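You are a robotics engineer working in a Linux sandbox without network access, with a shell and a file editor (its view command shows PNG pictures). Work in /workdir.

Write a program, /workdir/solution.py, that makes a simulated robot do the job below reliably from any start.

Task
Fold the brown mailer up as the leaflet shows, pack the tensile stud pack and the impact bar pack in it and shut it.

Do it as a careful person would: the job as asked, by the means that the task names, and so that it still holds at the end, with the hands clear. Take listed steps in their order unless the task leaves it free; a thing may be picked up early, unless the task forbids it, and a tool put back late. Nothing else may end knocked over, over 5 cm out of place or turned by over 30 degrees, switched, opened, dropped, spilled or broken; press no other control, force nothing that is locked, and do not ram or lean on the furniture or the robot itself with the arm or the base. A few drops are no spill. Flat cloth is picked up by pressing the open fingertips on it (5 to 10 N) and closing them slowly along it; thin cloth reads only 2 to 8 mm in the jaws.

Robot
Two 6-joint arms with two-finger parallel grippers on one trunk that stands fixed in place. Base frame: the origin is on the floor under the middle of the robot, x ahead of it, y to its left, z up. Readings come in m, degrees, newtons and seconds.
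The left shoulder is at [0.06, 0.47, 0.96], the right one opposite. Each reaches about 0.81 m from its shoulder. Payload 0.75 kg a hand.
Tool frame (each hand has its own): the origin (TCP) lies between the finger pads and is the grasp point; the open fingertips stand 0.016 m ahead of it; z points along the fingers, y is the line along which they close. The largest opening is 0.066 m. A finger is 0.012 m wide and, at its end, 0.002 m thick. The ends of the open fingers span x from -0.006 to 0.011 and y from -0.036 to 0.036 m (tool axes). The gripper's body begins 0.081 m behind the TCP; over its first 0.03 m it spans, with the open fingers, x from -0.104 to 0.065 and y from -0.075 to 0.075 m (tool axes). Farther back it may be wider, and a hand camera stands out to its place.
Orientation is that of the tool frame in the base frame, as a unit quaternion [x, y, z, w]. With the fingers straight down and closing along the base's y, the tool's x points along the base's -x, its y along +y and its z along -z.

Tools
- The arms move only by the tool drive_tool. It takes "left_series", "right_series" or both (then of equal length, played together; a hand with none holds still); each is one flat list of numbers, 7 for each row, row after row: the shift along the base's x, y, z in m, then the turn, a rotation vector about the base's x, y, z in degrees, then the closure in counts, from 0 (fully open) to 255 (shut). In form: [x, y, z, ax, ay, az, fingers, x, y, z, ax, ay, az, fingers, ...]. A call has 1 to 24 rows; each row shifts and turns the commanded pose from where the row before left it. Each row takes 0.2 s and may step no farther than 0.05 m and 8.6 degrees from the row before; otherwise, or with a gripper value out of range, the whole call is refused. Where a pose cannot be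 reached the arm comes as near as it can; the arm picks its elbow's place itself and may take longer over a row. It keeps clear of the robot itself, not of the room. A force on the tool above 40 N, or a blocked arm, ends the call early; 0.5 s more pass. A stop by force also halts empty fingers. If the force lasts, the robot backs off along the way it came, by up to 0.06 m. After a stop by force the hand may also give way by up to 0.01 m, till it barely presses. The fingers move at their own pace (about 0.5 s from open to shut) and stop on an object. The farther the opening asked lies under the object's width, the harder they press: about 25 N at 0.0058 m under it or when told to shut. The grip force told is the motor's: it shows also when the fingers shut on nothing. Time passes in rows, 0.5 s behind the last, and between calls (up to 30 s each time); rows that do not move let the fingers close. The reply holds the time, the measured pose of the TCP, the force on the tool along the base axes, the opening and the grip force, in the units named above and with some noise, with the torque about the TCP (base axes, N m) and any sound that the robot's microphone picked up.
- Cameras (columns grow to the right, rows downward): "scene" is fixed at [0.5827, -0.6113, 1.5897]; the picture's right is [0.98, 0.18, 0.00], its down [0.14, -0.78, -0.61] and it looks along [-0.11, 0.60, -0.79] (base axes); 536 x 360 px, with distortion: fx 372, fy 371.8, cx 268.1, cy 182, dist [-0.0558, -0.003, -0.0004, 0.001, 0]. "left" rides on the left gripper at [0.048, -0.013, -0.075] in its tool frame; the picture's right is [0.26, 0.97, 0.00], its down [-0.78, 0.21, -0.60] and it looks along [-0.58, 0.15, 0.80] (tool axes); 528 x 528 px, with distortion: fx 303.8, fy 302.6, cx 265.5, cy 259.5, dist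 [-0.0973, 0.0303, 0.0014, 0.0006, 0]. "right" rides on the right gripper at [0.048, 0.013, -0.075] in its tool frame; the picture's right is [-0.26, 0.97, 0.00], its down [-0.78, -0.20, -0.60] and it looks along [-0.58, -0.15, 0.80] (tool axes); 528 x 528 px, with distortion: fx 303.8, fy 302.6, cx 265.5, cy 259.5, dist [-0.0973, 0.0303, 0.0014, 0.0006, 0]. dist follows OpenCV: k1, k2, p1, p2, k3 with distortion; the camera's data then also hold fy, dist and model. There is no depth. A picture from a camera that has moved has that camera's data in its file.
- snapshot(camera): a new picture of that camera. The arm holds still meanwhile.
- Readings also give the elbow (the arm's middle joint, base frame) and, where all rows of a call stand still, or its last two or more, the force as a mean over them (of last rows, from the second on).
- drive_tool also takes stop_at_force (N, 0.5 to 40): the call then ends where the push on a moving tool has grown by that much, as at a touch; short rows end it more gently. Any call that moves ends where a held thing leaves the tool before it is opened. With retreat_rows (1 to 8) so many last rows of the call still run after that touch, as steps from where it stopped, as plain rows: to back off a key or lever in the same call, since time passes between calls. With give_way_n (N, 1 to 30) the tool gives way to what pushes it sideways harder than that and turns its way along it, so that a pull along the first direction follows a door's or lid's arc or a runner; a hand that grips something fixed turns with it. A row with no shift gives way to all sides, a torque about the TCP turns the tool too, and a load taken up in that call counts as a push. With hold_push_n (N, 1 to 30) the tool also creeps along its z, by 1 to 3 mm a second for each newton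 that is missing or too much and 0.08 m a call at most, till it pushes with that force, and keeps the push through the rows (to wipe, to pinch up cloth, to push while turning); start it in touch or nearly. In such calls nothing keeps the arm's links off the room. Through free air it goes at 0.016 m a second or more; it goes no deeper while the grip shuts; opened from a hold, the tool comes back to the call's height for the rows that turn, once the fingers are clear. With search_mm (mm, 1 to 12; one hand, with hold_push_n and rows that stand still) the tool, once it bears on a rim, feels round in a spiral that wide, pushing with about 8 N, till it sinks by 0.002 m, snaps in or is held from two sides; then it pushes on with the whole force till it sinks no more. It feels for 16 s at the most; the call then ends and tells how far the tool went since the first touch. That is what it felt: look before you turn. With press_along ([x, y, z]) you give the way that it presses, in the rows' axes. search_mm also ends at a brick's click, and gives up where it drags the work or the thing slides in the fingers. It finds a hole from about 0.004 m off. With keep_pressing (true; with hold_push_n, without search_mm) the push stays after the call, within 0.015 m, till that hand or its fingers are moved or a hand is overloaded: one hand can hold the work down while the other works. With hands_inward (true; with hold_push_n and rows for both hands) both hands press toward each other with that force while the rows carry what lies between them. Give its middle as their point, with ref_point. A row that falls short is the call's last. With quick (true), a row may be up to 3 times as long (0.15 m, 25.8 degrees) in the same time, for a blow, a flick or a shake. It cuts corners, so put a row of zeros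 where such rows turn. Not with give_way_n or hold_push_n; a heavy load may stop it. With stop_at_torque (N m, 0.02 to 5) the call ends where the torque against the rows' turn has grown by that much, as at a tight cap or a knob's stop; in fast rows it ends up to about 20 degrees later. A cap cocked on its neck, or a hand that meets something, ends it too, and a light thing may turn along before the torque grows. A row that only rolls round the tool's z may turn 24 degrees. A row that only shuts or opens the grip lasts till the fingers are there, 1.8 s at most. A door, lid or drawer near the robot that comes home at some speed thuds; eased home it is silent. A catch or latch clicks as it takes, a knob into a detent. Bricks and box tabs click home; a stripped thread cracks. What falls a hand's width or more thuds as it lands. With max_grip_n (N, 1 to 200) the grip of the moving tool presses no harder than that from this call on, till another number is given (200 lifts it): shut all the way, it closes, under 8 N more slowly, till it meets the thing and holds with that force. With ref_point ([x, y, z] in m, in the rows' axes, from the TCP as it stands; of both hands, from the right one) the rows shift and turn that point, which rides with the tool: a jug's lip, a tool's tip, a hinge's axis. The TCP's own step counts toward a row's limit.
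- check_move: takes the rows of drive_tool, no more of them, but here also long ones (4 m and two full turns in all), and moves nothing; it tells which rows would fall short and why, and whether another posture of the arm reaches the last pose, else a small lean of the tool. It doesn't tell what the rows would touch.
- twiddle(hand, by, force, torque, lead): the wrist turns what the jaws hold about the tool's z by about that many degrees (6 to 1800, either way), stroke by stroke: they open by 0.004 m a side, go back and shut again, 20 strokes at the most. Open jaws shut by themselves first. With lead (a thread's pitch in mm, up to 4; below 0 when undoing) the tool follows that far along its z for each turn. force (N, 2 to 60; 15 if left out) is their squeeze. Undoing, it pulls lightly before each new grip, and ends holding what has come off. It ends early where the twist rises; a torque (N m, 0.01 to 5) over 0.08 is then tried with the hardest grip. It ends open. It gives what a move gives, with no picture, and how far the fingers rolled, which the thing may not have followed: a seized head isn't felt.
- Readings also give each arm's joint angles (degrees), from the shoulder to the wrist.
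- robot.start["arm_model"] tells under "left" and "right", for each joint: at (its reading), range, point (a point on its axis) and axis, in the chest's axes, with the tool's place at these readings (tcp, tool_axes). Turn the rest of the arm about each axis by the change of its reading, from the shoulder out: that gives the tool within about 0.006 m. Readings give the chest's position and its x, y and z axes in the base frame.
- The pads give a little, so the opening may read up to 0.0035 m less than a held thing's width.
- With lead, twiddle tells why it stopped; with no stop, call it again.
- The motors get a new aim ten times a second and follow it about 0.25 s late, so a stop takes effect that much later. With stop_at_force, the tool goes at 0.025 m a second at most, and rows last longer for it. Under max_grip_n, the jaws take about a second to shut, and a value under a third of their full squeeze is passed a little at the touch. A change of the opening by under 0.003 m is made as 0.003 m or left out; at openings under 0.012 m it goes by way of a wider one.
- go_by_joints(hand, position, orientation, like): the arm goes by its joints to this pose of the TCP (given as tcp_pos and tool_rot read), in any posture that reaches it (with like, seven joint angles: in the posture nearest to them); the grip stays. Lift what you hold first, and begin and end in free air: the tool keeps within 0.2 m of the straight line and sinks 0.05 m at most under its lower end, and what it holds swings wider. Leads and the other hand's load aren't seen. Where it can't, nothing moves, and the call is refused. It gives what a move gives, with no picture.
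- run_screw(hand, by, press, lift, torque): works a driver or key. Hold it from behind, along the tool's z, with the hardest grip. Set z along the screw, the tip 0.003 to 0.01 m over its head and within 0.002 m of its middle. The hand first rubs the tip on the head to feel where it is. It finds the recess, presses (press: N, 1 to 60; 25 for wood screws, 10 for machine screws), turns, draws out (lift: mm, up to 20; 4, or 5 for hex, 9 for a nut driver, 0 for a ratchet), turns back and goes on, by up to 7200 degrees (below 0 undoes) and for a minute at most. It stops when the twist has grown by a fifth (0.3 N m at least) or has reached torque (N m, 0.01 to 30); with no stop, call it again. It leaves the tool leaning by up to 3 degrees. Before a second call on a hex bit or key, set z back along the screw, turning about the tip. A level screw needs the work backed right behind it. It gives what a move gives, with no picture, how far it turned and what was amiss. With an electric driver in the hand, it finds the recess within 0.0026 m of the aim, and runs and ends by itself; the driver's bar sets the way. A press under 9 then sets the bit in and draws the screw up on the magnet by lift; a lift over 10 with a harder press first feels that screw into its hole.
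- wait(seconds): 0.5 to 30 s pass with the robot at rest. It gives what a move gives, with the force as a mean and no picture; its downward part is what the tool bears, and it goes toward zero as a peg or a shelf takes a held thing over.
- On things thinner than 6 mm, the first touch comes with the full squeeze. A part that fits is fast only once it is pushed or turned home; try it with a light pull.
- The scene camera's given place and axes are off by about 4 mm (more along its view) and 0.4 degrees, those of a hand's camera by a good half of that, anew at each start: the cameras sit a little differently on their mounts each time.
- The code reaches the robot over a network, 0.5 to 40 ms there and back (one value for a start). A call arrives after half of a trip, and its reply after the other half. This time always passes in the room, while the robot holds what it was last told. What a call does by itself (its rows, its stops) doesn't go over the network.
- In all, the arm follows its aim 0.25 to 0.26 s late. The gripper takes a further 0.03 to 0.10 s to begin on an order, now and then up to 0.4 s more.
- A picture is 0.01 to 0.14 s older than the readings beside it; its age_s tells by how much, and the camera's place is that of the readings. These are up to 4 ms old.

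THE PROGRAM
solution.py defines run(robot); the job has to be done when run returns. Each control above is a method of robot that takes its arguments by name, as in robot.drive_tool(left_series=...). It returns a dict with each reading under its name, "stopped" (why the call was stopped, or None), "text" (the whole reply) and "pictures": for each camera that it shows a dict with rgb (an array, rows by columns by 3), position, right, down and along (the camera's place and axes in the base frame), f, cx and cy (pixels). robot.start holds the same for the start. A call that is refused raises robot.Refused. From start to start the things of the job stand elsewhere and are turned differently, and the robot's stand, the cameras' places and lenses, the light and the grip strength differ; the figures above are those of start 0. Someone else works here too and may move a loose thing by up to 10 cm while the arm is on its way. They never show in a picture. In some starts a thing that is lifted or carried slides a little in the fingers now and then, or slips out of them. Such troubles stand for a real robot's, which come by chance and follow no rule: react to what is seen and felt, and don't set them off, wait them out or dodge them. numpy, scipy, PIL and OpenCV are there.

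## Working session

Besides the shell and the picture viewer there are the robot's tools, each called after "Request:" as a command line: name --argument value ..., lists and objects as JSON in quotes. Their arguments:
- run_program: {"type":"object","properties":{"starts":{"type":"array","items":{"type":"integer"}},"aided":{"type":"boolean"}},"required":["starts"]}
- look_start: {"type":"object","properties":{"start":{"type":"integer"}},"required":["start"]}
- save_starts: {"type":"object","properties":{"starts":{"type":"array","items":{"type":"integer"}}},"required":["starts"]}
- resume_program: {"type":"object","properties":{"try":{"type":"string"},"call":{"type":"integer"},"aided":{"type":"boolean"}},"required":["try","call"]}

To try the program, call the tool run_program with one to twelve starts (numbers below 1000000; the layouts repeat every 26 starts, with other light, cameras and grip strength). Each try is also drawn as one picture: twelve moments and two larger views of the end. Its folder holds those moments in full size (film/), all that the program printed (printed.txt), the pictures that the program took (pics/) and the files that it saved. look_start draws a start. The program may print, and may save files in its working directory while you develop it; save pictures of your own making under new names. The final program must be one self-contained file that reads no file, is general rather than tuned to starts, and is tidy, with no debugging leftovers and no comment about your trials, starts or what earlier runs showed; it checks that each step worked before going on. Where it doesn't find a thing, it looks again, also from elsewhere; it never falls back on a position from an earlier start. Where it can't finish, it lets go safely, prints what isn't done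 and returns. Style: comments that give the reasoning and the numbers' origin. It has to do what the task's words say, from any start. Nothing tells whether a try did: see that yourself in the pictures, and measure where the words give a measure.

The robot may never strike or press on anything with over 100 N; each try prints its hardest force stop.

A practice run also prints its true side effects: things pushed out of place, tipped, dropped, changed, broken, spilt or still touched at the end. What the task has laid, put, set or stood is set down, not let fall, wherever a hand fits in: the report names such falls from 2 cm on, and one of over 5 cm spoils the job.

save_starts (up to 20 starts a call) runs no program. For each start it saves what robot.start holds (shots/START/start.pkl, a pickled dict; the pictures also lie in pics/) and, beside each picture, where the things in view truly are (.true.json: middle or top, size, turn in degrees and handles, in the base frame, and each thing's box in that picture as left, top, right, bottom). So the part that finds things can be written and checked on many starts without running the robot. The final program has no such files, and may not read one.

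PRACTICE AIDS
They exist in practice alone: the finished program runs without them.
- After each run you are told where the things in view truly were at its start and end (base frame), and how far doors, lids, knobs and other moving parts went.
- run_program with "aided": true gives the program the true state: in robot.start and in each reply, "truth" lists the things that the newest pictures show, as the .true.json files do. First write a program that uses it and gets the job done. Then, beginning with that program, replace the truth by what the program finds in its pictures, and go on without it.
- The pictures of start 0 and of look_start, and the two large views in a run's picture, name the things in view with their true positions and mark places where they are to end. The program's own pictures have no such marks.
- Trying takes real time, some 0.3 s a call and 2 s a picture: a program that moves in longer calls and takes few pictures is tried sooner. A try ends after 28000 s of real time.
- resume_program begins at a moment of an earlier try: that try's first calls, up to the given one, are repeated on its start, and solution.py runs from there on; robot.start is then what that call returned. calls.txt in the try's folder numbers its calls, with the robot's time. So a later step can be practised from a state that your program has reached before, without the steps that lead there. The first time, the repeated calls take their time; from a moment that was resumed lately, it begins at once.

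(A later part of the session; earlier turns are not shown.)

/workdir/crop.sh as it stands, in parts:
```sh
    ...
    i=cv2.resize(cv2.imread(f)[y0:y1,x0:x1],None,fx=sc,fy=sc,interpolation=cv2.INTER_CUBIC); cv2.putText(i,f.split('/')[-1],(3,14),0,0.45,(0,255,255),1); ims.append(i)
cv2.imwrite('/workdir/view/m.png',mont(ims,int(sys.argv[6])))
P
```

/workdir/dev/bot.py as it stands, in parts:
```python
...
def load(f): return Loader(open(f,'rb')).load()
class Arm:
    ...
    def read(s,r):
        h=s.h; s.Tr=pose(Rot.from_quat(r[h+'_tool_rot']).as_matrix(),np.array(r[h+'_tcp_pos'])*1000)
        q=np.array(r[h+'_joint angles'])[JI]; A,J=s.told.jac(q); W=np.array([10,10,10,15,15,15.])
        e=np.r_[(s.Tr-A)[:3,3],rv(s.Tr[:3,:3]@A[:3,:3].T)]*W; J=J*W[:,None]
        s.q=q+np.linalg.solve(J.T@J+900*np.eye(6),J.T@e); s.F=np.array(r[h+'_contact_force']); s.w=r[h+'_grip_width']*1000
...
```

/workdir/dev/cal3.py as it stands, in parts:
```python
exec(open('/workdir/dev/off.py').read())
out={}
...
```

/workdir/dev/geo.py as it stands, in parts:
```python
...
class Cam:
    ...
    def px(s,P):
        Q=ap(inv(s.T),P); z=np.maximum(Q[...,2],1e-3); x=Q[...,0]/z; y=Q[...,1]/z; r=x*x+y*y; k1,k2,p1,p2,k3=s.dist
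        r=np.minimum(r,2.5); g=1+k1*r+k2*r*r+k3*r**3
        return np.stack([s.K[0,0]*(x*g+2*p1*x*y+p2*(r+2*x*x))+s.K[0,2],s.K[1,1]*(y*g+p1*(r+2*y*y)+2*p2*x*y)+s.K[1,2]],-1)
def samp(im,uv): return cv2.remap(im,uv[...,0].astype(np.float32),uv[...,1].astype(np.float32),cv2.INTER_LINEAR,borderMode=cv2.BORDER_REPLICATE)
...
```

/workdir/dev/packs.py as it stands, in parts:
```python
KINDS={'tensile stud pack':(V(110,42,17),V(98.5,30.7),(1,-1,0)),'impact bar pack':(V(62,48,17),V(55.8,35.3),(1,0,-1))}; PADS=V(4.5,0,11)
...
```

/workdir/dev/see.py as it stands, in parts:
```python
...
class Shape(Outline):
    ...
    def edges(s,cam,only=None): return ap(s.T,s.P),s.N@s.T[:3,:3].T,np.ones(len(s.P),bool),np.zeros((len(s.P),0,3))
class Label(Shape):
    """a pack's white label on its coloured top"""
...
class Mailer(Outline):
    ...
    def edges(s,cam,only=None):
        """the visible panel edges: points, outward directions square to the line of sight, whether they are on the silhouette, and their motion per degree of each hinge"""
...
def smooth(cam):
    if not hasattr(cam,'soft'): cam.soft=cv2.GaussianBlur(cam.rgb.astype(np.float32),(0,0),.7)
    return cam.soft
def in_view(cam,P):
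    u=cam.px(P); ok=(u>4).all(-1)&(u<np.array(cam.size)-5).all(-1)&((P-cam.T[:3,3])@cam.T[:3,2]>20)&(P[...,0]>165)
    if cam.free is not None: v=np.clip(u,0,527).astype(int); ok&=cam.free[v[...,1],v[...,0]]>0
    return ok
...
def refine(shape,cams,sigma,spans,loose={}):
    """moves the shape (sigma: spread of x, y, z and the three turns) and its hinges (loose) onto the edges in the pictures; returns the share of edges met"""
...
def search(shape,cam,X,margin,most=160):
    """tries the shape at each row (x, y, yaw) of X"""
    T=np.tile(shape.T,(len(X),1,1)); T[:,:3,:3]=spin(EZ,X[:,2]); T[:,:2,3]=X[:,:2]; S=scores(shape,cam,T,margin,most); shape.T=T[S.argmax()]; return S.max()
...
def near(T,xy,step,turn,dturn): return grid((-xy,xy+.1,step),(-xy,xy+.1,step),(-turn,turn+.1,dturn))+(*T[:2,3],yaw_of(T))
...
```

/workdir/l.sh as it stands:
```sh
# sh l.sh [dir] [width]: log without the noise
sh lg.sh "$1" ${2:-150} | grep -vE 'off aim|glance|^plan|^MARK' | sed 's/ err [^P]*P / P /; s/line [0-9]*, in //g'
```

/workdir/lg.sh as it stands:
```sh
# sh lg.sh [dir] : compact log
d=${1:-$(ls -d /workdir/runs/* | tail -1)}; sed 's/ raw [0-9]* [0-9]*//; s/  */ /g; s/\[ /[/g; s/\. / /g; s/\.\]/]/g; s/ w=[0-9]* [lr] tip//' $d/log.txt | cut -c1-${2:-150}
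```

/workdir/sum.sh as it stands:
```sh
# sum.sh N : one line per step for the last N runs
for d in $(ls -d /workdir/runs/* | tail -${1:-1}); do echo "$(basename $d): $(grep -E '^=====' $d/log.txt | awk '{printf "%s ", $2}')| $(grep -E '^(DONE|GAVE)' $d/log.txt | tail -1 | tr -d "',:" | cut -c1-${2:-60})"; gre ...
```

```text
truly, at the start (base frame, m): brown mailer middle [0.299, 0.062, 0.741], turned -43.0 degrees; tensile stud pack middle [0.626, -0.254, 0.756], turned -167.0 degrees; brown mailer inside top [0.302, 0.065, 0.743], turned -43.0 degrees; impact bar pack middle [0.604, -0.16, 0.756], turned -167.0 degrees; brown mailer back wall middle [0.361, 0.129, 0.741], turned to -0.0 degrees (shut 90.0, open 0.0); brown mailer right back ear middle [0.45, 0.045, 0.741], turned to 0.0 degrees (shut 90.0, open 0.0); brown mailer right outer wall middle [0.393, -0.025, 0.741], turned to 0.0 degrees (shut 90.0, open 0.0); brown mailer lid middle [0.422, 0.194, 0.741], turned to -0.0 degrees (shut 90.0, open 0.0); brown mailer front wall middle [0.238, -0.005, 0.741], turned to 0.0 degrees (shut 90.0, open 0.0); brown mailer left back ear middle [0.271, 0.211, 0.741], turned to 0.0 degrees (shut 90.0, open 0.0); brown mailer left outer wall middle [0.206, 0.149, 0.741], turned to 0.0 degrees (shut 90.0, open 0.0); brown mailer right wall top middle [0.417, -0.047, 0.741], turned to 0.0 degrees (shut 90.0, open 0.0); brown mailer right lid wing middle [0.503, 0.121, 0.741], turned to 0.0 degrees (shut 90.0, open 0.0); brown mailer right front ear middle [0.328, -0.087, 0.741], turned to -0.0 degrees (shut 90.0, open 0.0); brown mailer left wall top middle [0.182, 0.171, 0.741], turned to 0.0 degrees (shut 90.0, open 0.0); brown mailer left lid wing middle [0.343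, 0.269, 0.741], turned to 0.0 degrees (shut 90.0, open 0.0)
truly, at the end (base frame, m): brown mailer middle [0.364, 0.032, 0.741], turned -85.0 degrees; brown mailer right wall top middle [0.372, -0.063, 0.801], turned to 80.4 degrees (shut 90.0, open 0.0); brown mailer left wall top middle [0.355, 0.126, 0.801], turned to 80.3 degrees (shut 90.0, open 0.0); brown mailer right outer wall middle [0.373, -0.067, 0.771], turned to 89.6 degrees (shut 90.0, open 0.0); brown mailer right inner wall middle [0.372, -0.059, 0.773], turned to 98.8 degrees (shut 90.0, open 0.0); brown mailer left outer wall middle [0.355, 0.13, 0.771], turned to 89.6 degrees (shut 90.0, open 0.0); brown mailer left lid wing middle [0.356, 0.119, 0.776], turned to 89.0 degrees (shut 90.0, open 0.0); brown mailer left inner wall middle [0.355, 0.123, 0.773], turned to 98.9 degrees (shut 90.0, open 0.0); brown mailer lid middle [0.364, 0.032, 0.798], turned to 91.1 degrees (shut 90.0, open 0.0); dispatch board middle [0.615, -0.207, 0.744], turned -167.0 degrees; brown mailer back wall middle [0.424, 0.037, 0.771], turned to 91.1 degrees (shut 90.0, open 0.0); brown mailer front wall middle [0.302, 0.026, 0.771], turned to 89.3 degrees (shut 90.0, open 0.0); mailer leaflet middle [0.681, 0.393, 0.873], turned -59.0 degrees
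truly, parts that move: brown mailer back wall turns from 90 (shut) to 0 (open) degrees: -0 at the start, -0 to 145.2 on the way, 91.1 at the end; brown mailer right back ear turns from 90 (shut) to 0 (open) degrees: 0 at the start, -23.9 to 150.3 on the way, 89.6 at the end; brown mailer right outer wall turns from 90 (shut) to 0 (open) degrees: 0 at the start, 0 to 90.5 on the way, 89.6 at the end; brown mailer lid turns from 90 (shut) to 0 (open) degrees: -0 at the start, -44 to 91.1 on the way, 91.1 at the end; brown mailer front wall turns from 90 (shut) to 0 (open) degrees: 0 at the start, 0 to 145.7 on the way, 89.3 at the end; brown mailer left back ear turns from 90 (shut) to 0 (open) degrees: 0 at the start, -23.9 to 154.4 on the way, 89.6 at the end; brown mailer left outer wall turns from 90 (shut) to 0 (open) degrees: 0 at the start, 0 to 90.4 on the way, 89.6 at the end; brown mailer right wall top turns from 90 (shut) to 0 (open) degrees: 0 at the start, -1 to 98.2 on the way, 80.4 at the end

start 99: the program ran to its end; ended at 404 s after 239 calls; force stops 0; side effects: sp mailer is still touched; picture: runs/107_start99/film.png
truly, at the start (base frame, m): brown mailer middle [0.369, 0.101, 0.741], turned -62.0 degrees; tensile stud pack middle [0.674, -0.163, 0.756], turned -142.0 degrees; brown mailer inside top [0.373, 0.103, 0.743], turned -62.0 degrees; impact bar pack middle [0.615, -0.087, 0.756], turned -142.0 degrees; brown mailer left outer wall middle [0.309, 0.214, 0.741], turned to 0.0 degrees (shut 90.0, open 0.0); brown mailer left wall top middle [0.294, 0.243, 0.741], turned to 0.0 degrees (shut 90.0, open 0.0); brown mailer left front ear middle [0.233, 0.167, 0.741], turned to -0.0 degrees (shut 90.0, open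 0.0); brown mailer left inner wall middle [0.279, 0.271, 0.741], turned to 0.0 degrees (shut 90.0, open 0.0); brown mailer front wall middle [0.289, 0.058, 0.741], turned to 0.0 degrees (shut 90.0, open 0.0); brown mailer left back ear middle [0.391, 0.251, 0.741], turned to 0.0 degrees (shut 90.0, open 0.0); brown mailer back wall middle [0.45, 0.144, 0.741], turned to -0.0 degrees (shut 90.0, open 0.0); brown mailer left lid wing middle [0.479, 0.282, 0.741], turned to 0.0 degrees (shut 90.0, open 0.0); brown mailer right outer wall middle [0.43, -0.012, 0.741], turned to 0.0 degrees (shut 90.0, open 0.0); brown mailer lid middle [0.529, 0.186, 0.741], turned to -0.0 degrees (shut 90.0, open 0.0); brown mailer right front ear middle [0.348, -0.049, 0.741], turned to -0.0 degrees (shut 90.0, open 0.0); brown mailer right back ear middle [0.506, 0.035, 0.741], turned to 0.0 degrees (shut 90.0, open 0.0)
truly, at the end (base frame, m): brown mailer middle [0.349, 0.04, 0.742], turned -61.0 degrees; tensile stud pack middle [0.625, -0.276, 0.748], turned 160.0 degrees; brown mailer inside top [0.352, 0.042, 0.743], turned -61.0 degrees; impact bar pack middle [0.547, -0.201, 0.748], turned -80.0 degrees; brown mailer front wall middle [0.27, -0.003, 0.749], turned to 15.4 degrees (shut 90.0, open 0.0); brown mailer left front ear middle [0.212, 0.105, 0.749], turned to -0.0 degrees (shut 90.0, open 0.0); brown mailer left outer wall middle [0.287, 0.152, 0.742], turned to 0.3 degrees (shut 90.0, open 0.0); brown mailer right front ear middle [0.329, -0.11, 0.749], turned to -0.0 degrees (shut 90.0, open 0.0); brown mailer back wall middle [0.429, 0.084, 0.742], turned to 0.0 degrees (shut 90.0, open 0.0); brown mailer left wall top middle [0.272, 0.181, 0.742], turned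 to 0.1 degrees (shut 90.0, open 0.0); brown mailer right outer wall middle [0.41, -0.072, 0.742], turned to 0.7 degrees (shut 90.0, open 0.0); brown mailer left back ear middle [0.369, 0.19, 0.742], turned to 0.0 degrees (shut 90.0, open 0.0); brown mailer left inner wall middle [0.256, 0.21, 0.742], turned to -0.0 degrees (shut 90.0, open 0.0); brown mailer right wall top middle [0.426, -0.101, 0.742], turned to 0.1 degrees (shut 90.0, open 0.0); brown mailer right back ear middle [0.486, -0.024, 0.742], turned to 0.2 degrees (shut 90.0, open 0.0); brown mailer right inner wall middle [0.441, -0.13, 0.743], turned to -0.0 degrees (shut 90.0, open 0.0)
truly, parts that move: brown mailer left outer wall turns from 90 (shut) to 0 (open) degrees: 0 at the start, 0 to 0.6 on the way, 0.3 at the end; brown mailer left wall top turns from 90 (shut) to 0 (open) degrees: 0 at the start, 0 to 0.1 on the way, 0.1 at the end; brown mailer left front ear turns from 90 (shut) to 0 (open) degrees: -0 at the start, -0 to -0 on the way, -0 at the end; brown mailer left inner wall turns from 90 (shut) to 0 (open) degrees: 0 at the start, 0 to 0 on the way, -0 at the end; brown mailer front wall turns from 90 (shut) to 0 (open) degrees: 0 at the start, 0 to 40.2 on the way, 15.4 at the end; brown mailer left back ear turns from 90 (shut) to 0 (open) degrees: 0 at the start, 0 to 0 on the way, 0 at the end; brown mailer back wall turns from 90 (shut) to 0 (open) degrees: -0 at the start, -0 to -0 on the way, 0 at the end; brown mailer left lid wing turns from 90 (shut) to 0 (open) degrees: 0 at the start, 0 to 0 on the way, 0 at the end

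start 100: the program ran to its end; ended at 1521 s after 806 calls; force stops 0; side effects: none; picture: runs/107_start100/film.png
truly, at the start (base frame, m): brown mailer middle [0.355, 0.045, 0.741], turned -29.0 degrees; tensile stud pack middle [0.683, -0.151, 0.756], turned -78.0 degrees; brown mailer inside top [0.357, 0.049, 0.743], turned -29.0 degrees; impact bar pack middle [0.589, -0.17, 0.756], turned -78.0 degrees; brown mailer back wall middle [0.399, 0.125, 0.741], turned to -0.0 degrees (shut 90.0, open 0.0); brown mailer left outer wall middle [0.243, 0.108, 0.741], turned to 0.0 degrees (shut 90.0, open 0.0); brown mailer left back ear middle [0.292, 0.183, 0.741], turned to 0.0 degrees (shut 90.0, open 0.0); brown mailer left wall top middle [0.214, 0.124, 0.741], turned to 0.0 degrees (shut 90.0, open 0.0); brown mailer front wall middle [0.31, -0.034, 0.741], turned to 0.0 degrees (shut 90.0, open 0.0); brown mailer lid middle [0.443, 0.203, 0.741], turned to -0.0 degrees (shut 90.0, open 0.0); brown mailer left front ear middle [0.204, 0.027, 0.741], turned to -0.0 degrees (shut 90.0, open 0.0); brown mailer left inner wall middle [0.186, 0.14, 0.741], turned to 0.0 degrees (shut 90.0, open 0.0); brown mailer left lid wing middle [0.349, 0.257, 0.741], turned to 0.0 degrees (shut 90.0, open 0.0); brown mailer right back ear middle [0.505, 0.064, 0.741], turned to 0.0 degrees (shut 90.0, open 0.0); brown mailer right outer wall middle [0.466, -0.017, 0.741], turned to 0.0 degrees (shut 90.0, open 0.0); brown mailer right wall top middle [0.495, -0.033, 0.741], turned to 0.0 degrees (shut 90.0, open 0.0)
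truly, at the end (base frame, m): impact bar pack middle [0.589, -0.171, 0.756], turned -81.0 degrees; brown mailer right wall top middle [0.405, -0.035, 0.801], turned to 80.3 degrees (shut 90.0, open 0.0); brown mailer left wall top middle [0.376, 0.154, 0.801], turned to 80.3 degrees (shut 90.0, open 0.0); brown mailer right outer wall middle [0.406, -0.038, 0.771], turned to 89.6 degrees (shut 90.0, open 0.0); brown mailer right lid wing middle [0.404, -0.027, 0.776], turned to 89.0 degrees (shut 90.0, open 0.0); brown mailer right inner wall middle [0.404, -0.031, 0.773], turned to 98.9 degrees (shut 90.0, open 0.0); brown mailer left outer wall middle [0.376, 0.157, 0.771], turned to 89.6 degrees (shut 90.0, open 0.0); brown mailer left lid wing middle [0.377, 0.146, 0.776], turned to 89.0 degrees (shut 90.0, open 0.0); brown mailer left inner wall middle [0.377, 0.15, 0.773], turned to 98.9 degrees (shut 90.0, open 0.0); brown mailer lid middle [0.391, 0.06, 0.798], turned to 91.0 degrees (shut 90.0, open 0.0); brown mailer front wall middle [0.329, 0.05, 0.771], turned to 89.2 degrees (shut 90.0, open 0.0); brown mailer tuck flap middle [0.332, 0.051, 0.77], turned to 88.5 degrees (shut 90.0, open 0.0); brown mailer back wall middle [0.451, 0.069, 0.771], turned to 91.2 degrees (shut 90.0, open 0.0); mailer leaflet middle [0.744, 0.393, 0.873], turned -33.0 degrees; dispatch board middle [0.637, -0.161, 0.744], turned -78.0 degrees
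truly, parts that move: brown mailer back wall turns from 90 (shut) to 0 (open) degrees: -0 at the start, -0 to 144.4 on the way, 91.2 at the end; brown mailer left outer wall turns from 90 (shut) to 0 (open) degrees: 0 at the start, 0 to 90.5 on the way, 89.6 at the end; brown mailer left back ear turns from 90 (shut) to 0 (open) degrees: 0 at the start, -22 to 153.7 on the way, 89.6 at the end; brown mailer left wall top turns from 90 (shut) to 0 (open) degrees: 0 at the start, -1.2 to 98.3 on the way, 80.3 at the end; brown mailer front wall turns from 90 (shut) to 0 (open) degrees: 0 at the start, 0 to 144.5 on the way, 89.2 at the end; brown mailer lid turns from 90 (shut) to 0 (open) degrees: -0 at the start, -34.6 to 91 on the way, 91 at the end; brown mailer left front ear turns from 90 (shut) to 0 (open) degrees: -0 at the start, -21.5 to 156.4 on the way, 89.5 at the end; brown mailer left inner wall turns from 90 (shut) to 0 (open) degrees: 0 at the start, -0.9 to 107.3 on the way, 98.9 at the end

start 101: the program ran to its end; ended at 1431 s after 741 calls; force stops 0; side effects: none; picture: runs/107_start101/film.png
truly, at the start (base frame, m): brown mailer middle [0.328, 0.038, 0.741], turned -22.0 degrees; tensile stud pack middle [0.58, -0.146, 0.756], turned 63.0 degrees; brown mailer inside top [0.33, 0.042, 0.743], turned -22.0 degrees; impact bar pack middle [0.666, -0.189, 0.756], turned 63.0 degrees; brown mailer back wall middle [0.363, 0.123, 0.741], turned to -0.0 degrees (shut 90.0, open 0.0); brown mailer left back ear middle [0.249, 0.168, 0.741], turned to 0.0 degrees (shut 90.0, open 0.0); brown mailer left outer wall middle [0.21, 0.087, 0.741], turned to 0.0 degrees (shut 90.0, open 0.0); brown mailer lid middle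 [0.397, 0.205, 0.741], turned to -0.0 degrees (shut 90.0, open 0.0); brown mailer right back ear middle [0.476, 0.075, 0.741], turned to 0.0 degrees (shut 90.0, open 0.0); brown mailer front wall middle [0.294, -0.046, 0.741], turned to 0.0 degrees (shut 90.0, open 0.0); brown mailer right outer wall middle [0.447, -0.01, 0.741], turned to 0.0 degrees (shut 90.0, open 0.0); brown mailer left wall top middle [0.18, 0.099, 0.741], turned to 0.0 degrees (shut 90.0, open 0.0); brown mailer left lid wing middle [0.297, 0.248, 0.741], turned to 0.0 degrees (shut 90.0, open 0.0); brown mailer right wall top middle [0.477, -0.023, 0.741], turned to 0.0 degrees (shut 90.0, open 0.0); brown mailer right lid wing middle [0.498, 0.165, 0.741], turned to 0.0 degrees (shut 90.0, open 0.0); brown mailer left front ear middle [0.181, 0.002, 0.741], turned to -0.0 degrees (shut 90.0, open 0.0)
truly, at the end (base frame, m): brown mailer right wall top middle [0.386, -0.027, 0.801], turned to 80.1 degrees (shut 90.0, open 0.0); brown mailer left wall top middle [0.364, 0.162, 0.801], turned to 80.6 degrees (shut 90.0, open 0.0); brown mailer right outer wall middle [0.387, -0.031, 0.771], turned to 89.6 degrees (shut 90.0, open 0.0); brown mailer right lid wing middle [0.385, -0.02, 0.776], turned to 89.0 degrees (shut 90.0, open 0.0); brown mailer right inner wall middle [0.386, -0.024, 0.773], turned to 99.1 degrees (shut 90.0, open 0.0); brown mailer left outer wall middle [0.363, 0.165, 0.771], turned to 89.6 degrees (shut 90.0, open 0.0); brown mailer left lid wing middle [0.365, 0.154, 0.776], turned to 89.0 degrees (shut 90.0, open 0.0); brown mailer left inner wall middle [0.364, 0.158, 0.773], turned to 98.6 degrees (shut 90.0, open 0.0); brown mailer lid middle [0.375, 0.067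, 0.798], turned to 91.0 degrees (shut 90.0, open 0.0); brown mailer front wall middle [0.314, 0.06, 0.771], turned to 89.2 degrees (shut 90.0, open 0.0); brown mailer tuck flap middle [0.317, 0.06, 0.77], turned to 88.6 degrees (shut 90.0, open 0.0); brown mailer back wall middle [0.436, 0.074, 0.771], turned to 91.2 degrees (shut 90.0, open 0.0); mailer leaflet middle [0.65, 0.433, 0.873], turned -33.0 degrees; dispatch board middle [0.624, -0.167, 0.744], turned 63.0 degrees
truly, parts that move: brown mailer back wall turns from 90 (shut) to 0 (open) degrees: -0 at the start, -0 to 146.1 on the way, 91.2 at the end; brown mailer left back ear turns from 90 (shut) to 0 (open) degrees: 0 at the start, -26.5 to 155 on the way, 89.6 at the end; brown mailer left outer wall turns from 90 (shut) to 0 (open) degrees: 0 at the start, 0 to 90.4 on the way, 89.6 at the end; brown mailer lid turns from 90 (shut) to 0 (open) degrees: -0 at the start, -38.1 to 91 on the way, 91 at the end; brown mailer right back ear turns from 90 (shut) to 0 (open) degrees: 0 at the start, -11.6 to 150.4 on the way, 89.6 at the end; brown mailer front wall turns from 90 (shut) to 0 (open) degrees: 0 at the start, 0 to 144.7 on the way, 89.2 at the end; brown mailer right outer wall turns from 90 (shut) to 0 (open) degrees: 0 at the start, 0 to 90.4 on the way, 89.6 at the end; brown mailer left wall top turns from 90 (shut) to 0 (open) degrees: 0 at the start, -0.5 to 98.4 on the way, 80.6 at the end
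```

```bash
cd /workdir; sh sum.sh 12
```

```text
107_start100: ready ready loosen back front earsR earsL sideR sideL ten imp imp wings tuck tuck press | DONE press {back 91 front 89 lid 91}
    STOP 645 stopped in row 1 (right hand): the held thing left the tool; 0 30 [array([-2.,  0., -1.]), array([-8., -4.,  2.])]
    FAILED <lambda> fetch carry check need
    FAILED <lambda> tuck arrive travel drive
107_start101: ready ready loosen back front earsR earsL sideR sideL ten imp wings tuck press | DONE press {back 91 lid 91 front 89}
    STOP 715 stopped in row 4 (right hand): the held thing left the tool; 0 6 [array([ 2., -2., -0.]), array([ 1.,  2., -1.])]
107_start78: ready ready loosen back front earsR earsL sideR sideL sideL sideL sideL | GAVE UP sideL {back 88 outerL 51 lid -22 topL 58 front 88 in
    FAILED <lambda> latch_side roll_side squeeze_side to go go drive
    FAILED <lambda> latch_side roll_side squeeze_side to go go drive
    FAILED <lambda> latch_side roll_side squeeze_side to go go drive
    FAILED <lambda> latch_side roll_side squeeze_side to go go drive
    STOPPED main job step need
107_start83: | 
    STOPPED main begin see_pack
107_start85: ready ready loosen back front earsR earsL sideR sideL ten imp imp wings tuck press | DONE press {back 91 front 89 lid 91}
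    FAILED <lambda> fetch carry need
    STOP 747 stopped in row 4 (right hand): the held thing left the tool; 0 6 [array([ 2., -0., -1.]), array([-3., -7., -1.])]
107_start90: ready ready loosen back front earsR earsL sideR sideL ten imp wings tuck press | DONE press {back 91 lid 91 front 89}
    STOP 672 stopped in row 4 (right hand): the held thing left the tool; 0 6 [array([-4.,  2.,  0.]), array([-1., -4., -1.])]
107_start91: ready ready loosen back front earsR earsL sideR sideL ten imp wings tuck press | DONE press {front 89 back 91 lid 91}
107_start92: ready ready loosen back front earsR earsL sideR sideL ten imp wings tuck press | DONE press {back 91 front 89 lid 91}
    STOP 746 stopped in row 1 (right hand): the held thing left the tool; 0 6 [array([-6.,  5., -0.]), array([-2., -2.,  0.])]
107_start94: ready ready loosen back front earsR earsR earsL sideR sideL ten imp wings tuck press | DONE press {back 91 lid 91 front 89}
    STOP 309 stopped in row 2 (right hand): the held thing left the tool; 0 8 [array([-1.,  0.,  3.]), array([ 6., 10., -0.])]
    STOP 803 stopped in row 4 (right hand): the held thing left the tool; 0 6 [array([-2.,  2.,  0.]), array([-1., -2.,  0.])]
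107_start96: ready ready loosen back | DONE loosen {lid 0 back 0 front 9}
    FAILED <lambda> raise_back hold press to go go drive
    STOPPED <lambda> raise_back hold press to go go drive run main job step except (Stop,RuntimeError): log('FAILED',*where()); withdraw(b) withdraw drive
107_start97: ready ready loosen back front earsR earsL sideR sideL sideL sideL sideL ten imp wings tuck press | DONE press {back 91 lid 91 front 89}
    FAILED <lambda> latch_side roll_side squeeze_side to go go drive
    FAILED <lambda> latch_side roll_side squeeze_side to go go drive
    FAILED <lambda> latch_side roll_side squeeze_side to go go drive
    STOP 853 stopped in row 4 (right hand): the held thing left the tool; 0 6 [array([ 0., -1.,  0.]), array([-0., -2.,  0.])]
107_start99: ready ready loosen back | DONE loosen {front 15 back 0 lid 0}
    FAILED <lambda> raise_back hold press to go go drive
    STOPPED <lambda> raise_back hold press to go go drive run main job step except (Stop,RuntimeError): log('FAILED',*where()); withdraw(b) withdraw drive
```

```bash
cd /workdir; echo == 96; tail -12 runs/107_start96/log.txt | cut -c1-330; echo == 99; tail -8 runs/107_start99/log.txt | cut -c1-330; echo == 78; grep -B7 -A2 -m1 FAILED runs/107_start78/log.txt | cut -c1-260; echo == 83; tail -8 runs/107_start83/log.txt | cut -c1-200; echo == 100; sh l.sh runs/107_start100 190 | sed -n '/===== imp 0/,/===== wings/p'; grep -B5 'in tuck' runs/107_start100/log.txt | cut -c1-260; echo == 85;  sh l.sh runs/107_start85 190 | sed -n '/===== imp 0/,/===== wings/p'
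```

```text
== 96
266 shift l tip [-93.4 -23.2   3.7] err [-1.  -0.1  0.4] P [  1.   -6.  -14.3] r tip [165.3 -18.7   1.8] err [-0.1 -0.3  0.2] P [  2.5  -0.1 -14.2] raw 17 16 box [ 39. -34.   1.] -59.0 0
273 look 0.92 583 err [-4.2  1.6] 0.1 {}
shifted [-3.12  3.39] -0.9401384584141275
plan pry left 0 {}
plan heave left 3 {}
plan back left 16 {'body': 10}
plan hold right 33 {'plate': 0}
280 glance 0.92 369 400 [ 0.1 -0.6] -0.2
  ODD 283 ["right hand out of reach, approached as far as the arm can: row 1 (row 1: the arm would meet the robot's body; short by 0.013 m and 2.0 degrees)"]
FAILED line 1214, in <lambda> line 608, in raise_back line 564, in hold line 566, in press line 538, in to line 537, in go line 226, in go line 208, in drive
  ODD 286 ["right hand out of reach, approached as far as the arm can: row 1 (row 1: the arm would meet the robot's body; short by 0.005 m and 0.0 degrees)"]
STOPPED line 1214, in <lambda> line 608, in raise_back line 564, in hold line 566, in press line 538, in to line 537, in go line 226, in go line 208, in drive line 728, in run line 1240, in main line 1221, in job line 1210, in step except (Stop,RuntimeError): log('FAILED',*where()); withdraw(b) line 1197, in withdraw line 208, i
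== 99
plan heave left 3 {}
plan back left 16 {'body': 9}
plan hold right 4 {'plate': 11}
233 glance 0.94 452 482 [0.4 0.2] 0.1
  ODD 236 ["right hand out of reach, approached as far as the arm can: row 1 (row 1: the arm would meet the robot's body; short by 0.005 m and 1.0 degrees)"]
FAILED line 1214, in <lambda> line 608, in raise_back line 564, in hold line 566, in press line 538, in to line 537, in go line 226, in go line 208, in drive
  ODD 239 ["right hand out of reach, approached as far as the arm can: row 1 (row 1: the arm would meet the robot's body; short by 0.013 m and 1.0 degrees)"]
STOPPED line 1214, in <lambda> line 608, in raise_back line 564, in hold line 566, in press line 538, in to line 537, in go line 226, in go line 208, in drive line 728, in run line 1240, in main line 1221, in job line 1210, in step except (Stop,RuntimeError): log('FAILED',*where()); withdraw(b) line 1197, in withdraw line 208, i
== 78
plan lift left 2 {}
539 lift w=0 l tip [-80.9  -0.1  95.7] err [ 0.2 -0.1  0.5] P [ 1.7  0.3 -2.1] raw 10 15 box [ 2.  3. -0.] -86.0 0 outerL=90.5 topL=10.7 innerL=18.1 front=87.9 back=87.8
545 look 0.91 321 err [-1.9 -3.2] 0.8 {'outerL': (42, 0), 'innerL': (12, 3)}
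plan roll left 53 {'wrist': 8, 'hands': 5, 'body': 7}
548 top w=35 l tip [-73.8   0.9  65.6] err [-0.9  0.9 -0.6] P [-3.2 -3.3  4.6] raw 8 16 box [ 2.  3. -0.] -86.0 0 outerL=89.3 topL=61.4 innerL=26.7 front=88.0 back=87.8
549 down w=35 l tip [-64.7   3.1  14.1] err [1.3 3.1 2.1] P [ 0.3 -0.3 -6.3] raw 8 16 box [ 2.  3. -0.] -86.0 0 outerL=88.8 topL=98.3 innerL=53.3 front=88.0 back=87.8
  ODD 550 ['right hand out of reach, approached as far as the arm can: row 2 (row 2: the arm would meet the other arm; short by 0.019 m and 2.0 degrees)']
FAILED line 1215, in <lambda> line 672, in latch_side line 661, in roll_side line 663, in squeeze_side line 538, in to line 537, in go line 226, in go line 208, in drive
  off aim right [ 1. -5.  2.] 0.7 lost
   either [-14.  87.]
== 83
travel right {'mount': -35}
travel right {'mount': -12, 'wrist': 10}
  see imp 2 0.12 [521. -67. 756.] -97.0 0 err [347.5 108.   -8.7] -9.8 in box [317.   1.  15.] -50
  see imp 3 0.19 [521. -67. 756.] -97.0 0 err [374.4 172.6  -8.6] 71.9 in box [317.   1.  15.] -50
travel right {'mount': -35}
travel right {'mount': -12, 'wrist': 10}
  see imp 4 0.21 [521. -67. 756.] -97.0 0 err [303.  106.7  -8.8] -2.2 in box [317.   1.  15.] -50
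STOPPED line 1240, in main line 1226, in begin line 1131, in see_pack
== 100
===== imp 0
 see imp 0 0.68 [590 -170 756] -78.0 0 err [-8 -5 0.4] -0.5 in box [250 182 15] 7
 see imp 1 0.85 [590 -170 756] -78.0 0 err [-8 -4.2 0.3] -0.5 in box [250 182 15] 7
move in impact bar pack 12 {'finger': 5, 'body': 11} [362 29 751] 5
 held 1.00 72 66 [-0.4 0.6 -1.6] [-1 0 -0.1] ('true', array([8.4, 3.6, 1.2]), 0)
642 grip [247.8 185.2 15.5] P [1.5 -2.5 4.5] box [-2 9 -0] -85.0 0
 held 0.55 35 50 [0.1 -8.5 -0.8] [0.9 -0.7 -1.3] ('true', array([6.6, 13.4, -23.3]), 0)
STOP 645 stopped in row 1 (right hand): the held thing left the tool; 0 30 [array([-2., 0., -1]), array([-8., -4., 2])]
650 over [31.3 -20.4 74.1] P [11 -8.3 13.8] box [-2 9 -0] -85.0 0
FAILED <lambda> fetch carry check need
663 look 0.95 487 err [1.7 -7.9] -0.3 {}
===== imp 1
 see imp 0 0.49 [589 -171 756] -81.0 0 err [-181.9 256.2 -4.7] -3.1 in box [251 181 15] 4
 see imp 1 0.47 [589 -171 756] -81.0 0 err [-182.5 257.1 -4.7] -2.5 in box [251 181 15] 4
 see imp 2 0.47 [589 -171 756] -81.0 0 err [-177.7 256.2 -4.7] -2.5 in box [251 181 15] 4
 see imp 3 0.47 [589 -171 756] -81.0 0 err [-177.9 257.2 -4.7] -2.7 in box [251 181 15] 4
DONE imp {'back': 89, 'front': 89, 'lid': -15}
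===== wings 0
plan stop left 0 {}
730 glance 0.93 285 308 [0.  0.1] 0.3
731 stop w=0 l tip [-5.1 71.8 39.4] err [-0.1  0.6 -0.6] P [-1.1 -1.1  0.7] raw 17 4 box [-1.  7. -0.] -84.0 0 wingL=87.9 wingR=87.9 lid=53.2 back=91.3 tuck=0.7
travel right {'plate': -18}
  ODD 732 ["right hand out of reach, approached as far as the arm can: row 12 (row 12: the arm would meet the robot's body; short by 0.008 m and 4.0 degrees)"]
FAILED line 1219, in <lambda> line 1179, in tuck line 546, in arrive line 380, in travel line 208, in drive
== 85
===== imp 0
 see imp 0 1.00 [523 -241 748] 140.0 0 err [-3.4 1.2 -1.6] 0.2 in box [324 130 7] 46
move in impact bar pack 6 {'body': 11} [349 44 751] 4
 held 1.00 72 66 [0.6 -0.6 0.5] [0.1 0.2 0.1] ('true', array([2.8, -0.6, 1.2]), 0)
621 grip [326.9 129.8 4.5] P [0.5 -1.5 -0.1] box [2 5 -0] -86.0 0
FAILED <lambda> fetch carry need
632 look 0.95 485 err [-2.4 -4.4] 0.6 {}
===== imp 1
 see imp 0 1.00 [523 -241 748] 140.0 0 err [-3.1 1.7 -1.7] 0.2 in box [324 130 7] 46
move in impact bar pack 7 {'finger': 5, 'body': 11} [350 44 751] 5
 held 1.00 72 66 [0.3 -1.4 0.6] [0 0.2 -0 ] ('true', array([2.7, -0.3, 1.1]), 0)
642 grip [327.8 129 4.7] P [-0.3 -0 -0.2] box [2 4 -0] -86.0 0
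 held 1.00 63 48 [-0.3 -0.2 1.2] [0 0.1 -0.2] ('true', array([3.7, -1.1, 0.6]), 0)
647 over [29.9 -18.9 84.3] P [-0.5 0.3 0.3] box [2 4 -0] -86.0 0
 held 0.71 45 48 [0.1 -0 -0.1] [0 -0.1 0.1] ('true', array([3.2, -1.2, 0.9]), 0)
650 down [30.8 -18.7 8.2] P [-0.1 -0.2 0.7] box [2 4 -0] -86.0 0
 see imp 0 0.99 [352 42 751] -175.0 0 err [-3.5 1 0.2] -0.3 in box [30 -21 10] -89
DONE imp {'back': 89, 'front': 89, 'lid': -23}
===== wings 0
```

```bash
cd /workdir && grep -E 'see|board' runs/107_start83/log.txt | cut -c1-120; grep -E '^621 grip' runs/107_start85/log.txt | cut -c1-100; grep -B4 -A1 '^STOP 309' runs/107_start94/log.txt | cut -c1-170; ls runs/107_start83/pack_*; cat > /tmp/a.py <<'E'
exec(open('/workdir/dev/off.py').read())
import glob
F=sorted(glob.glob('/workdir/runs/107_start83/pack_*.pkl'),key=lambda f:int(f.split('_')[-1][:-4]))
cv2.imwrite('/workdir/view/m.png',np.hstack([cv2.resize(load(f)[0].rgb,(400,400)) for f in F[:4]])[...,::-1])
C={}
for f in glob.glob('/workdir/runs/10[07]*/pack_*.pkl'):
    cam,name,T=load(f); L=Label(*KINDS[name][1:],.3,T.copy(),8.5); search(L,cam,near(L.T,12,1.5,4,2),2.5,32)
    if refine(L,[cam],(5,5,.5,.3,.3,4),(5,3,2,2))>.6:
        P,N,_,_=L.edges(cam); ok=in_view(cam,P); o=samp(smooth(cam),cam.px(P+N*2.8)[None])[0][ok]; i=samp(smooth(cam),cam.px(P-N*2.5)[None])[0][ok]; o=np.median(o,0); C.setdefault(name,[]).append(np.r_[o,np.median(i,0),(o[1]-o[2])/(o.mean()+8),(o[0]-o[1])/(o.mean()+8),(o[0]-o[2])/(o.mean()+8)])
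for n,v in C.items(): print(n,len(v)); print(np.percentile(v,[0,5,50,95,100],axis=0))
E
OMP_NUM_THREADS=1 python3 /tmp/a.py
```

```text
mat [351. 215.] -45 board 0.42 [ 747. -121.] 45
mat [350. 221.] -45 board 0.40 [ 741. -115.] 44
  see ten 0 0.98 [616. -78. 756.] -97.0 0 err [-5.4  1.2 -8.8] 0.0 in box [390.  63.  15.] -50
  see ten 1 0.61 [616. -78. 756.] -97.0 0 err [-2.9 -0.5 -8.7] 0.5 in box [390.  63.  15.] -50
  see imp 0 0.00 [521. -67. 756.] -97.0 0 err [87.4 -8.7 -8.8] -0.3 in box [317.   1.  15.] -50
  see imp 1 0.02 [521. -67. 756.] -97.0 0 err [357.2  76.8  -8.8] -23.7 in box [317.   1.  15.] -50
  see imp 2 0.12 [521. -67. 756.] -97.0 0 err [347.5 108.   -8.7] -9.8 in box [317.   1.  15.] -50
  see imp 3 0.19 [521. -67. 756.] -97.0 0 err [374.4 172.6  -8.6] 71.9 in box [317.   1.  15.] -50
  see imp 4 0.21 [521. -67. 756.] -97.0 0 err [303.  106.7  -8.8] -2.2 in box [317.   1.  15.] -50
STOPPED line 1240, in main line 1226, in begin line 1131, in see_pack
621 grip w=58 r tip [326.9 129.8   4.5] err [0.5 0.4 0. ] P [ 0.5 -1.5 -0.1] raw 2 6 box [ 2.  5. -0
304 over 139.7 f 11 w=17 r tip [ 47.1 -27.5  28.1] err [ 0.1 -1.3  1.9] P [-3.   6.7 -8.9] raw 23 22 box [ 1. -1. -0.] -66.0 0 front=142.0 fearR=-14.5
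305 over 141.9 f 13 w=16 r tip [ 46.8 -26.   27.2] err [-0.2 -0.8  2.4] P [ 0.2  3.7 -8.2] raw 21 20 box [ 1. -1. -0.] -66.0 0 front=144.4 fearR=-21.0
306 over 142.7 f 14 w=16 r tip [ 46.7 -25.5  26.7] err [-0.3 -0.4  1.9] P [ 1.6  2.8 -8.4] raw 20 15 box [ 1. -1. -0.] -66.0 0 front=145.4 fearR=-24.4
308 held 140.9 w=15 r tip [ 47.3 -26.1  28.1] err [ 0.6 -0.5  1.4] P [ 2.5  1.9 -3. ] raw 22 7 box [ 1. -1. -0.] -66.0 0 front=144.0 fearR=-22.9
STOP 309 stopped in row 2 (right hand): the held thing left the tool; 0 8 [array([-1.,  0.,  3.]), array([ 6., 10., -0.])]
  off aim right [-1. -0. -4.] 0.7 lost
runs/107_start83/pack_101.pkl
runs/107_start83/pack_75.pkl
runs/107_start83/pack_78.pkl
runs/107_start83/pack_81.pkl
runs/107_start83/pack_84.pkl
runs/107_start83/pack_91.pkl
runs/107_start83/pack_94.pkl
tensile stud pack 111
[[ 29.    49.41  31.72 107.09  98.85  82.86   0.08  -0.67  -0.43]
 [ 45.08  75.19  56.25 145.65 140.11 128.72   0.16  -0.64  -0.39]
 [ 91.83 166.29 127.1  253.49 253.34 249.9    0.25  -0.51  -0.23]
 [143.43 203.84 173.28 254.62 254.76 254.72   0.37  -0.32  -0.08]
 [187.61 251.07 215.47 254.73 254.83 254.85   0.4   -0.2    0.  ]]
impact bar pack 121
[[ 40.9   65.94  91.4  162.46 152.87 131.73  -0.63  -0.41  -1.02]
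 [ 53.53  78.88 121.89 185.89 190.23 180.27  -0.58  -0.37  -0.93]
 [ 87.95 128.03 191.58 248.58 250.09 246.15  -0.41  -0.24  -0.65]
 [146.51 171.55 230.77 254.64 254.73 254.86  -0.2   -0.08  -0.29]
 [198.56 213.89 251.18 254.76 254.82 254.9   -0.1    0.    -0.14]]
```

View /workdir/view/m.png

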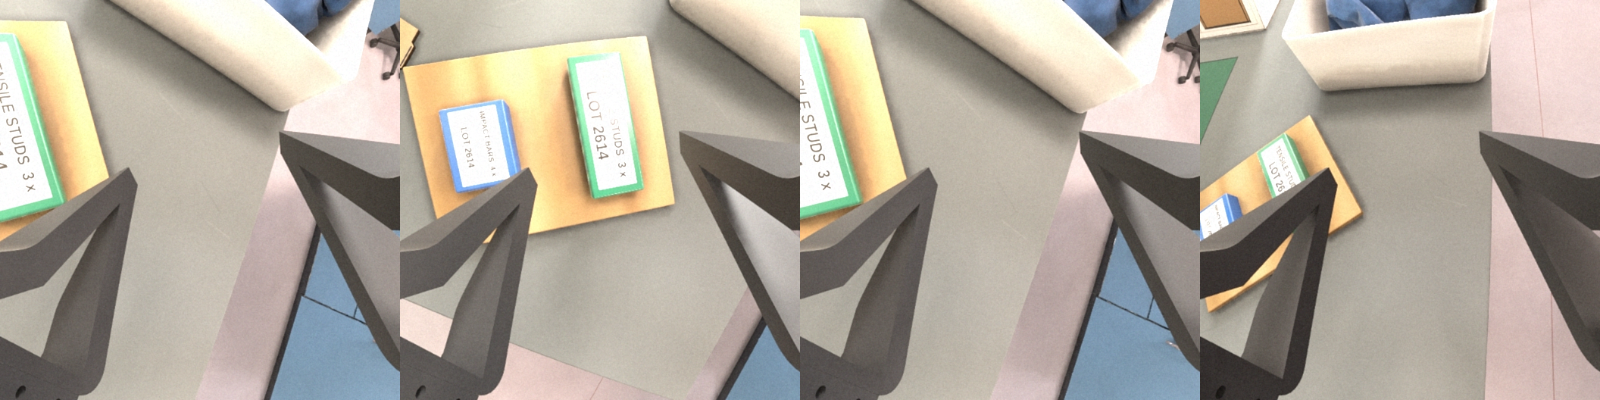

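```bash
cd /workdir; ls; ls dev; wc dev/*.py; cat b.sh
```

```text
__pycache__
b.sh
crop.sh
dev
ed.py
l.sh
last.sh
lg.sh
log.txt
mont.py
old
pics
runs
shots
solution.py
start0
sum.sh
view
bot.py
cal1.py
cal2.py
cal3.py
col.py
dry.py
e1.py
e10.py
e11.py
e12.py
e13.py
e14.py
e15.py
e16.py
e17.py
e18.py
e19.py
e2.py
e20.py
e21.py
e22.py
e23.py
e24.py
e25.py
e26.py
e3.py
e30.py
e31.py
e32.py
e33.py
e34.py
e35.py
e36.py
e37.py
e38.py
e39.py
e4.py
e40.py
e41.py
e42.py
e43.py
e44.py
e45.py
e46.py
e47.py
e48.py
e5.py
e50.py
e51.py
e52.py
e53.py
e54.py
e55.py
e56.py
e57.py
e58.py
e59.py
e6.py
e7.py
e8.py
e9.py
geo.py
handview.py
id1.py
id2.py
id3.py
id4.py
id5.py
job.py
lib0.py
look.py
maps.py
maps2.py
maps3.py
mats.pkl
off.py
ops.py
outline.py
packs.py
plan.py
plan2.py
prim.py
res.py
see.py
stage.py
util.py
   163    789  11318 dev/bot.py
    22     77   1266 dev/cal1.py
    38    146   2357 dev/cal2.py
    29    110   1992 dev/cal3.py
    21     65   1447 dev/col.py
    56    207   2850 dev/dry.py
    20     59   1572 dev/e1.py
    16     62   1067 dev/e10.py
    23     66   1454 dev/e11.py
    25     67   1467 dev/e12.py
    25     77   1775 dev/e13.py
    34    104   2374 dev/e14.py
    26     81   1938 dev/e15.py
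    12     35    752 dev/e16.py
    15     49   1278 dev/e17.py
    11     28    696 dev/e18.py
     5     19    410 dev/e19.py
    14     33    818 dev/e2.py
     3      7    145 dev/e20.py
    15     59   1131 dev/e21.py
    14     61   1510 dev/e22.py
     3      7    140 dev/e23.py
    13     55   1176 dev/e24.py
     5     18    385 dev/e25.py
     7     24    466 dev/e26.py
    14     48    805 dev/e3.py
     5     29    457 dev/e30.py
     8     26    578 dev/e31.py
    15     54   1306 dev/e32.py
    10     42    981 dev/e33.py
     5     18    277 dev/e34.py
    14     61   1302 dev/e35.py
     9     50    916 dev/e36.py
    10     39    915 dev/e37.py
    11     39    774 dev/e38.py
     3     10    188 dev/e39.py
    14     52   1076 dev/e4.py
     9     33    591 dev/e40.py
    12     51   1024 dev/e41.py
    17     71   1534 dev/e42.py
    13     57   1286 dev/e43.py
     5     23    509 dev/e44.py
    17     94   2140 dev/e45.py
     2      5     54 dev/e46.py
    14     57   1175 dev/e47.py
    17     73   1426 dev/e48.py
    11     40    717 dev/e5.py
     2      4     44 dev/e50.py
    15     36    833 dev/e51.py
     2     16    222 dev/e52.py
     4      9    159 dev/e53.py
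     2      4     52 dev/e54.py
     2      4     68 dev/e55.py
     2      4     76 dev/e56.py
     2      9    165 dev/e57.py
     5     28    472 dev/e58.py
    13     50    802 dev/e59.py
    12     39   1025 dev/e6.py
    17     57   1276 dev/e7.py
    22     78   1661 dev/e8.py
    30    139   1809 dev/e9.py
    82    232   4921 dev/geo.py
    13     36    839 dev/handview.py
    21     69   1654 dev/id1.py
     9     22    561 dev/id2.py
    18     85   1254 dev/id3.py
    23    103   1703 dev/id4.py
    28     93   1752 dev/id5.py
   119    576   9880 dev/job.py
    42    147   2269 dev/lib0.py
    81    483   7318 dev/look.py
    14     36    801 dev/maps.py
    15     50    951 dev/maps2.py
    31    112   2321 dev/maps3.py
    19     87   1316 dev/off.py
   349   1709  28192 dev/ops.py
    63    152   3766 dev/outline.py
   125    773  10374 dev/packs.py
    69    291   4853 dev/plan.py
   135    611  10406 dev/plan2.py
   135    644  10937 dev/prim.py
    11     40    707 dev/res.py
   130    730  11284 dev/see.py
    43    172   3600 dev/stage.py
    10     27    546 dev/util.py
  2565  11034 192684 total
# sh b.sh eN   or   sh b.sh r LAST (resume, run up to step LAST)
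cd /workdir/dev
if [ "$1" = r ]; then (cat geo.py bot.py plan2.py ops.py see.py look.py packs.py stage.py job.py res.py; echo "def main(robot): job(resume(robot),'$2')") > /workdir/solution.py
else cat geo.py bot.py plan2.py ops.py see.py look.py packs.py stage.py job.py res.py $1.py > /workdir/solution.py; fi
```

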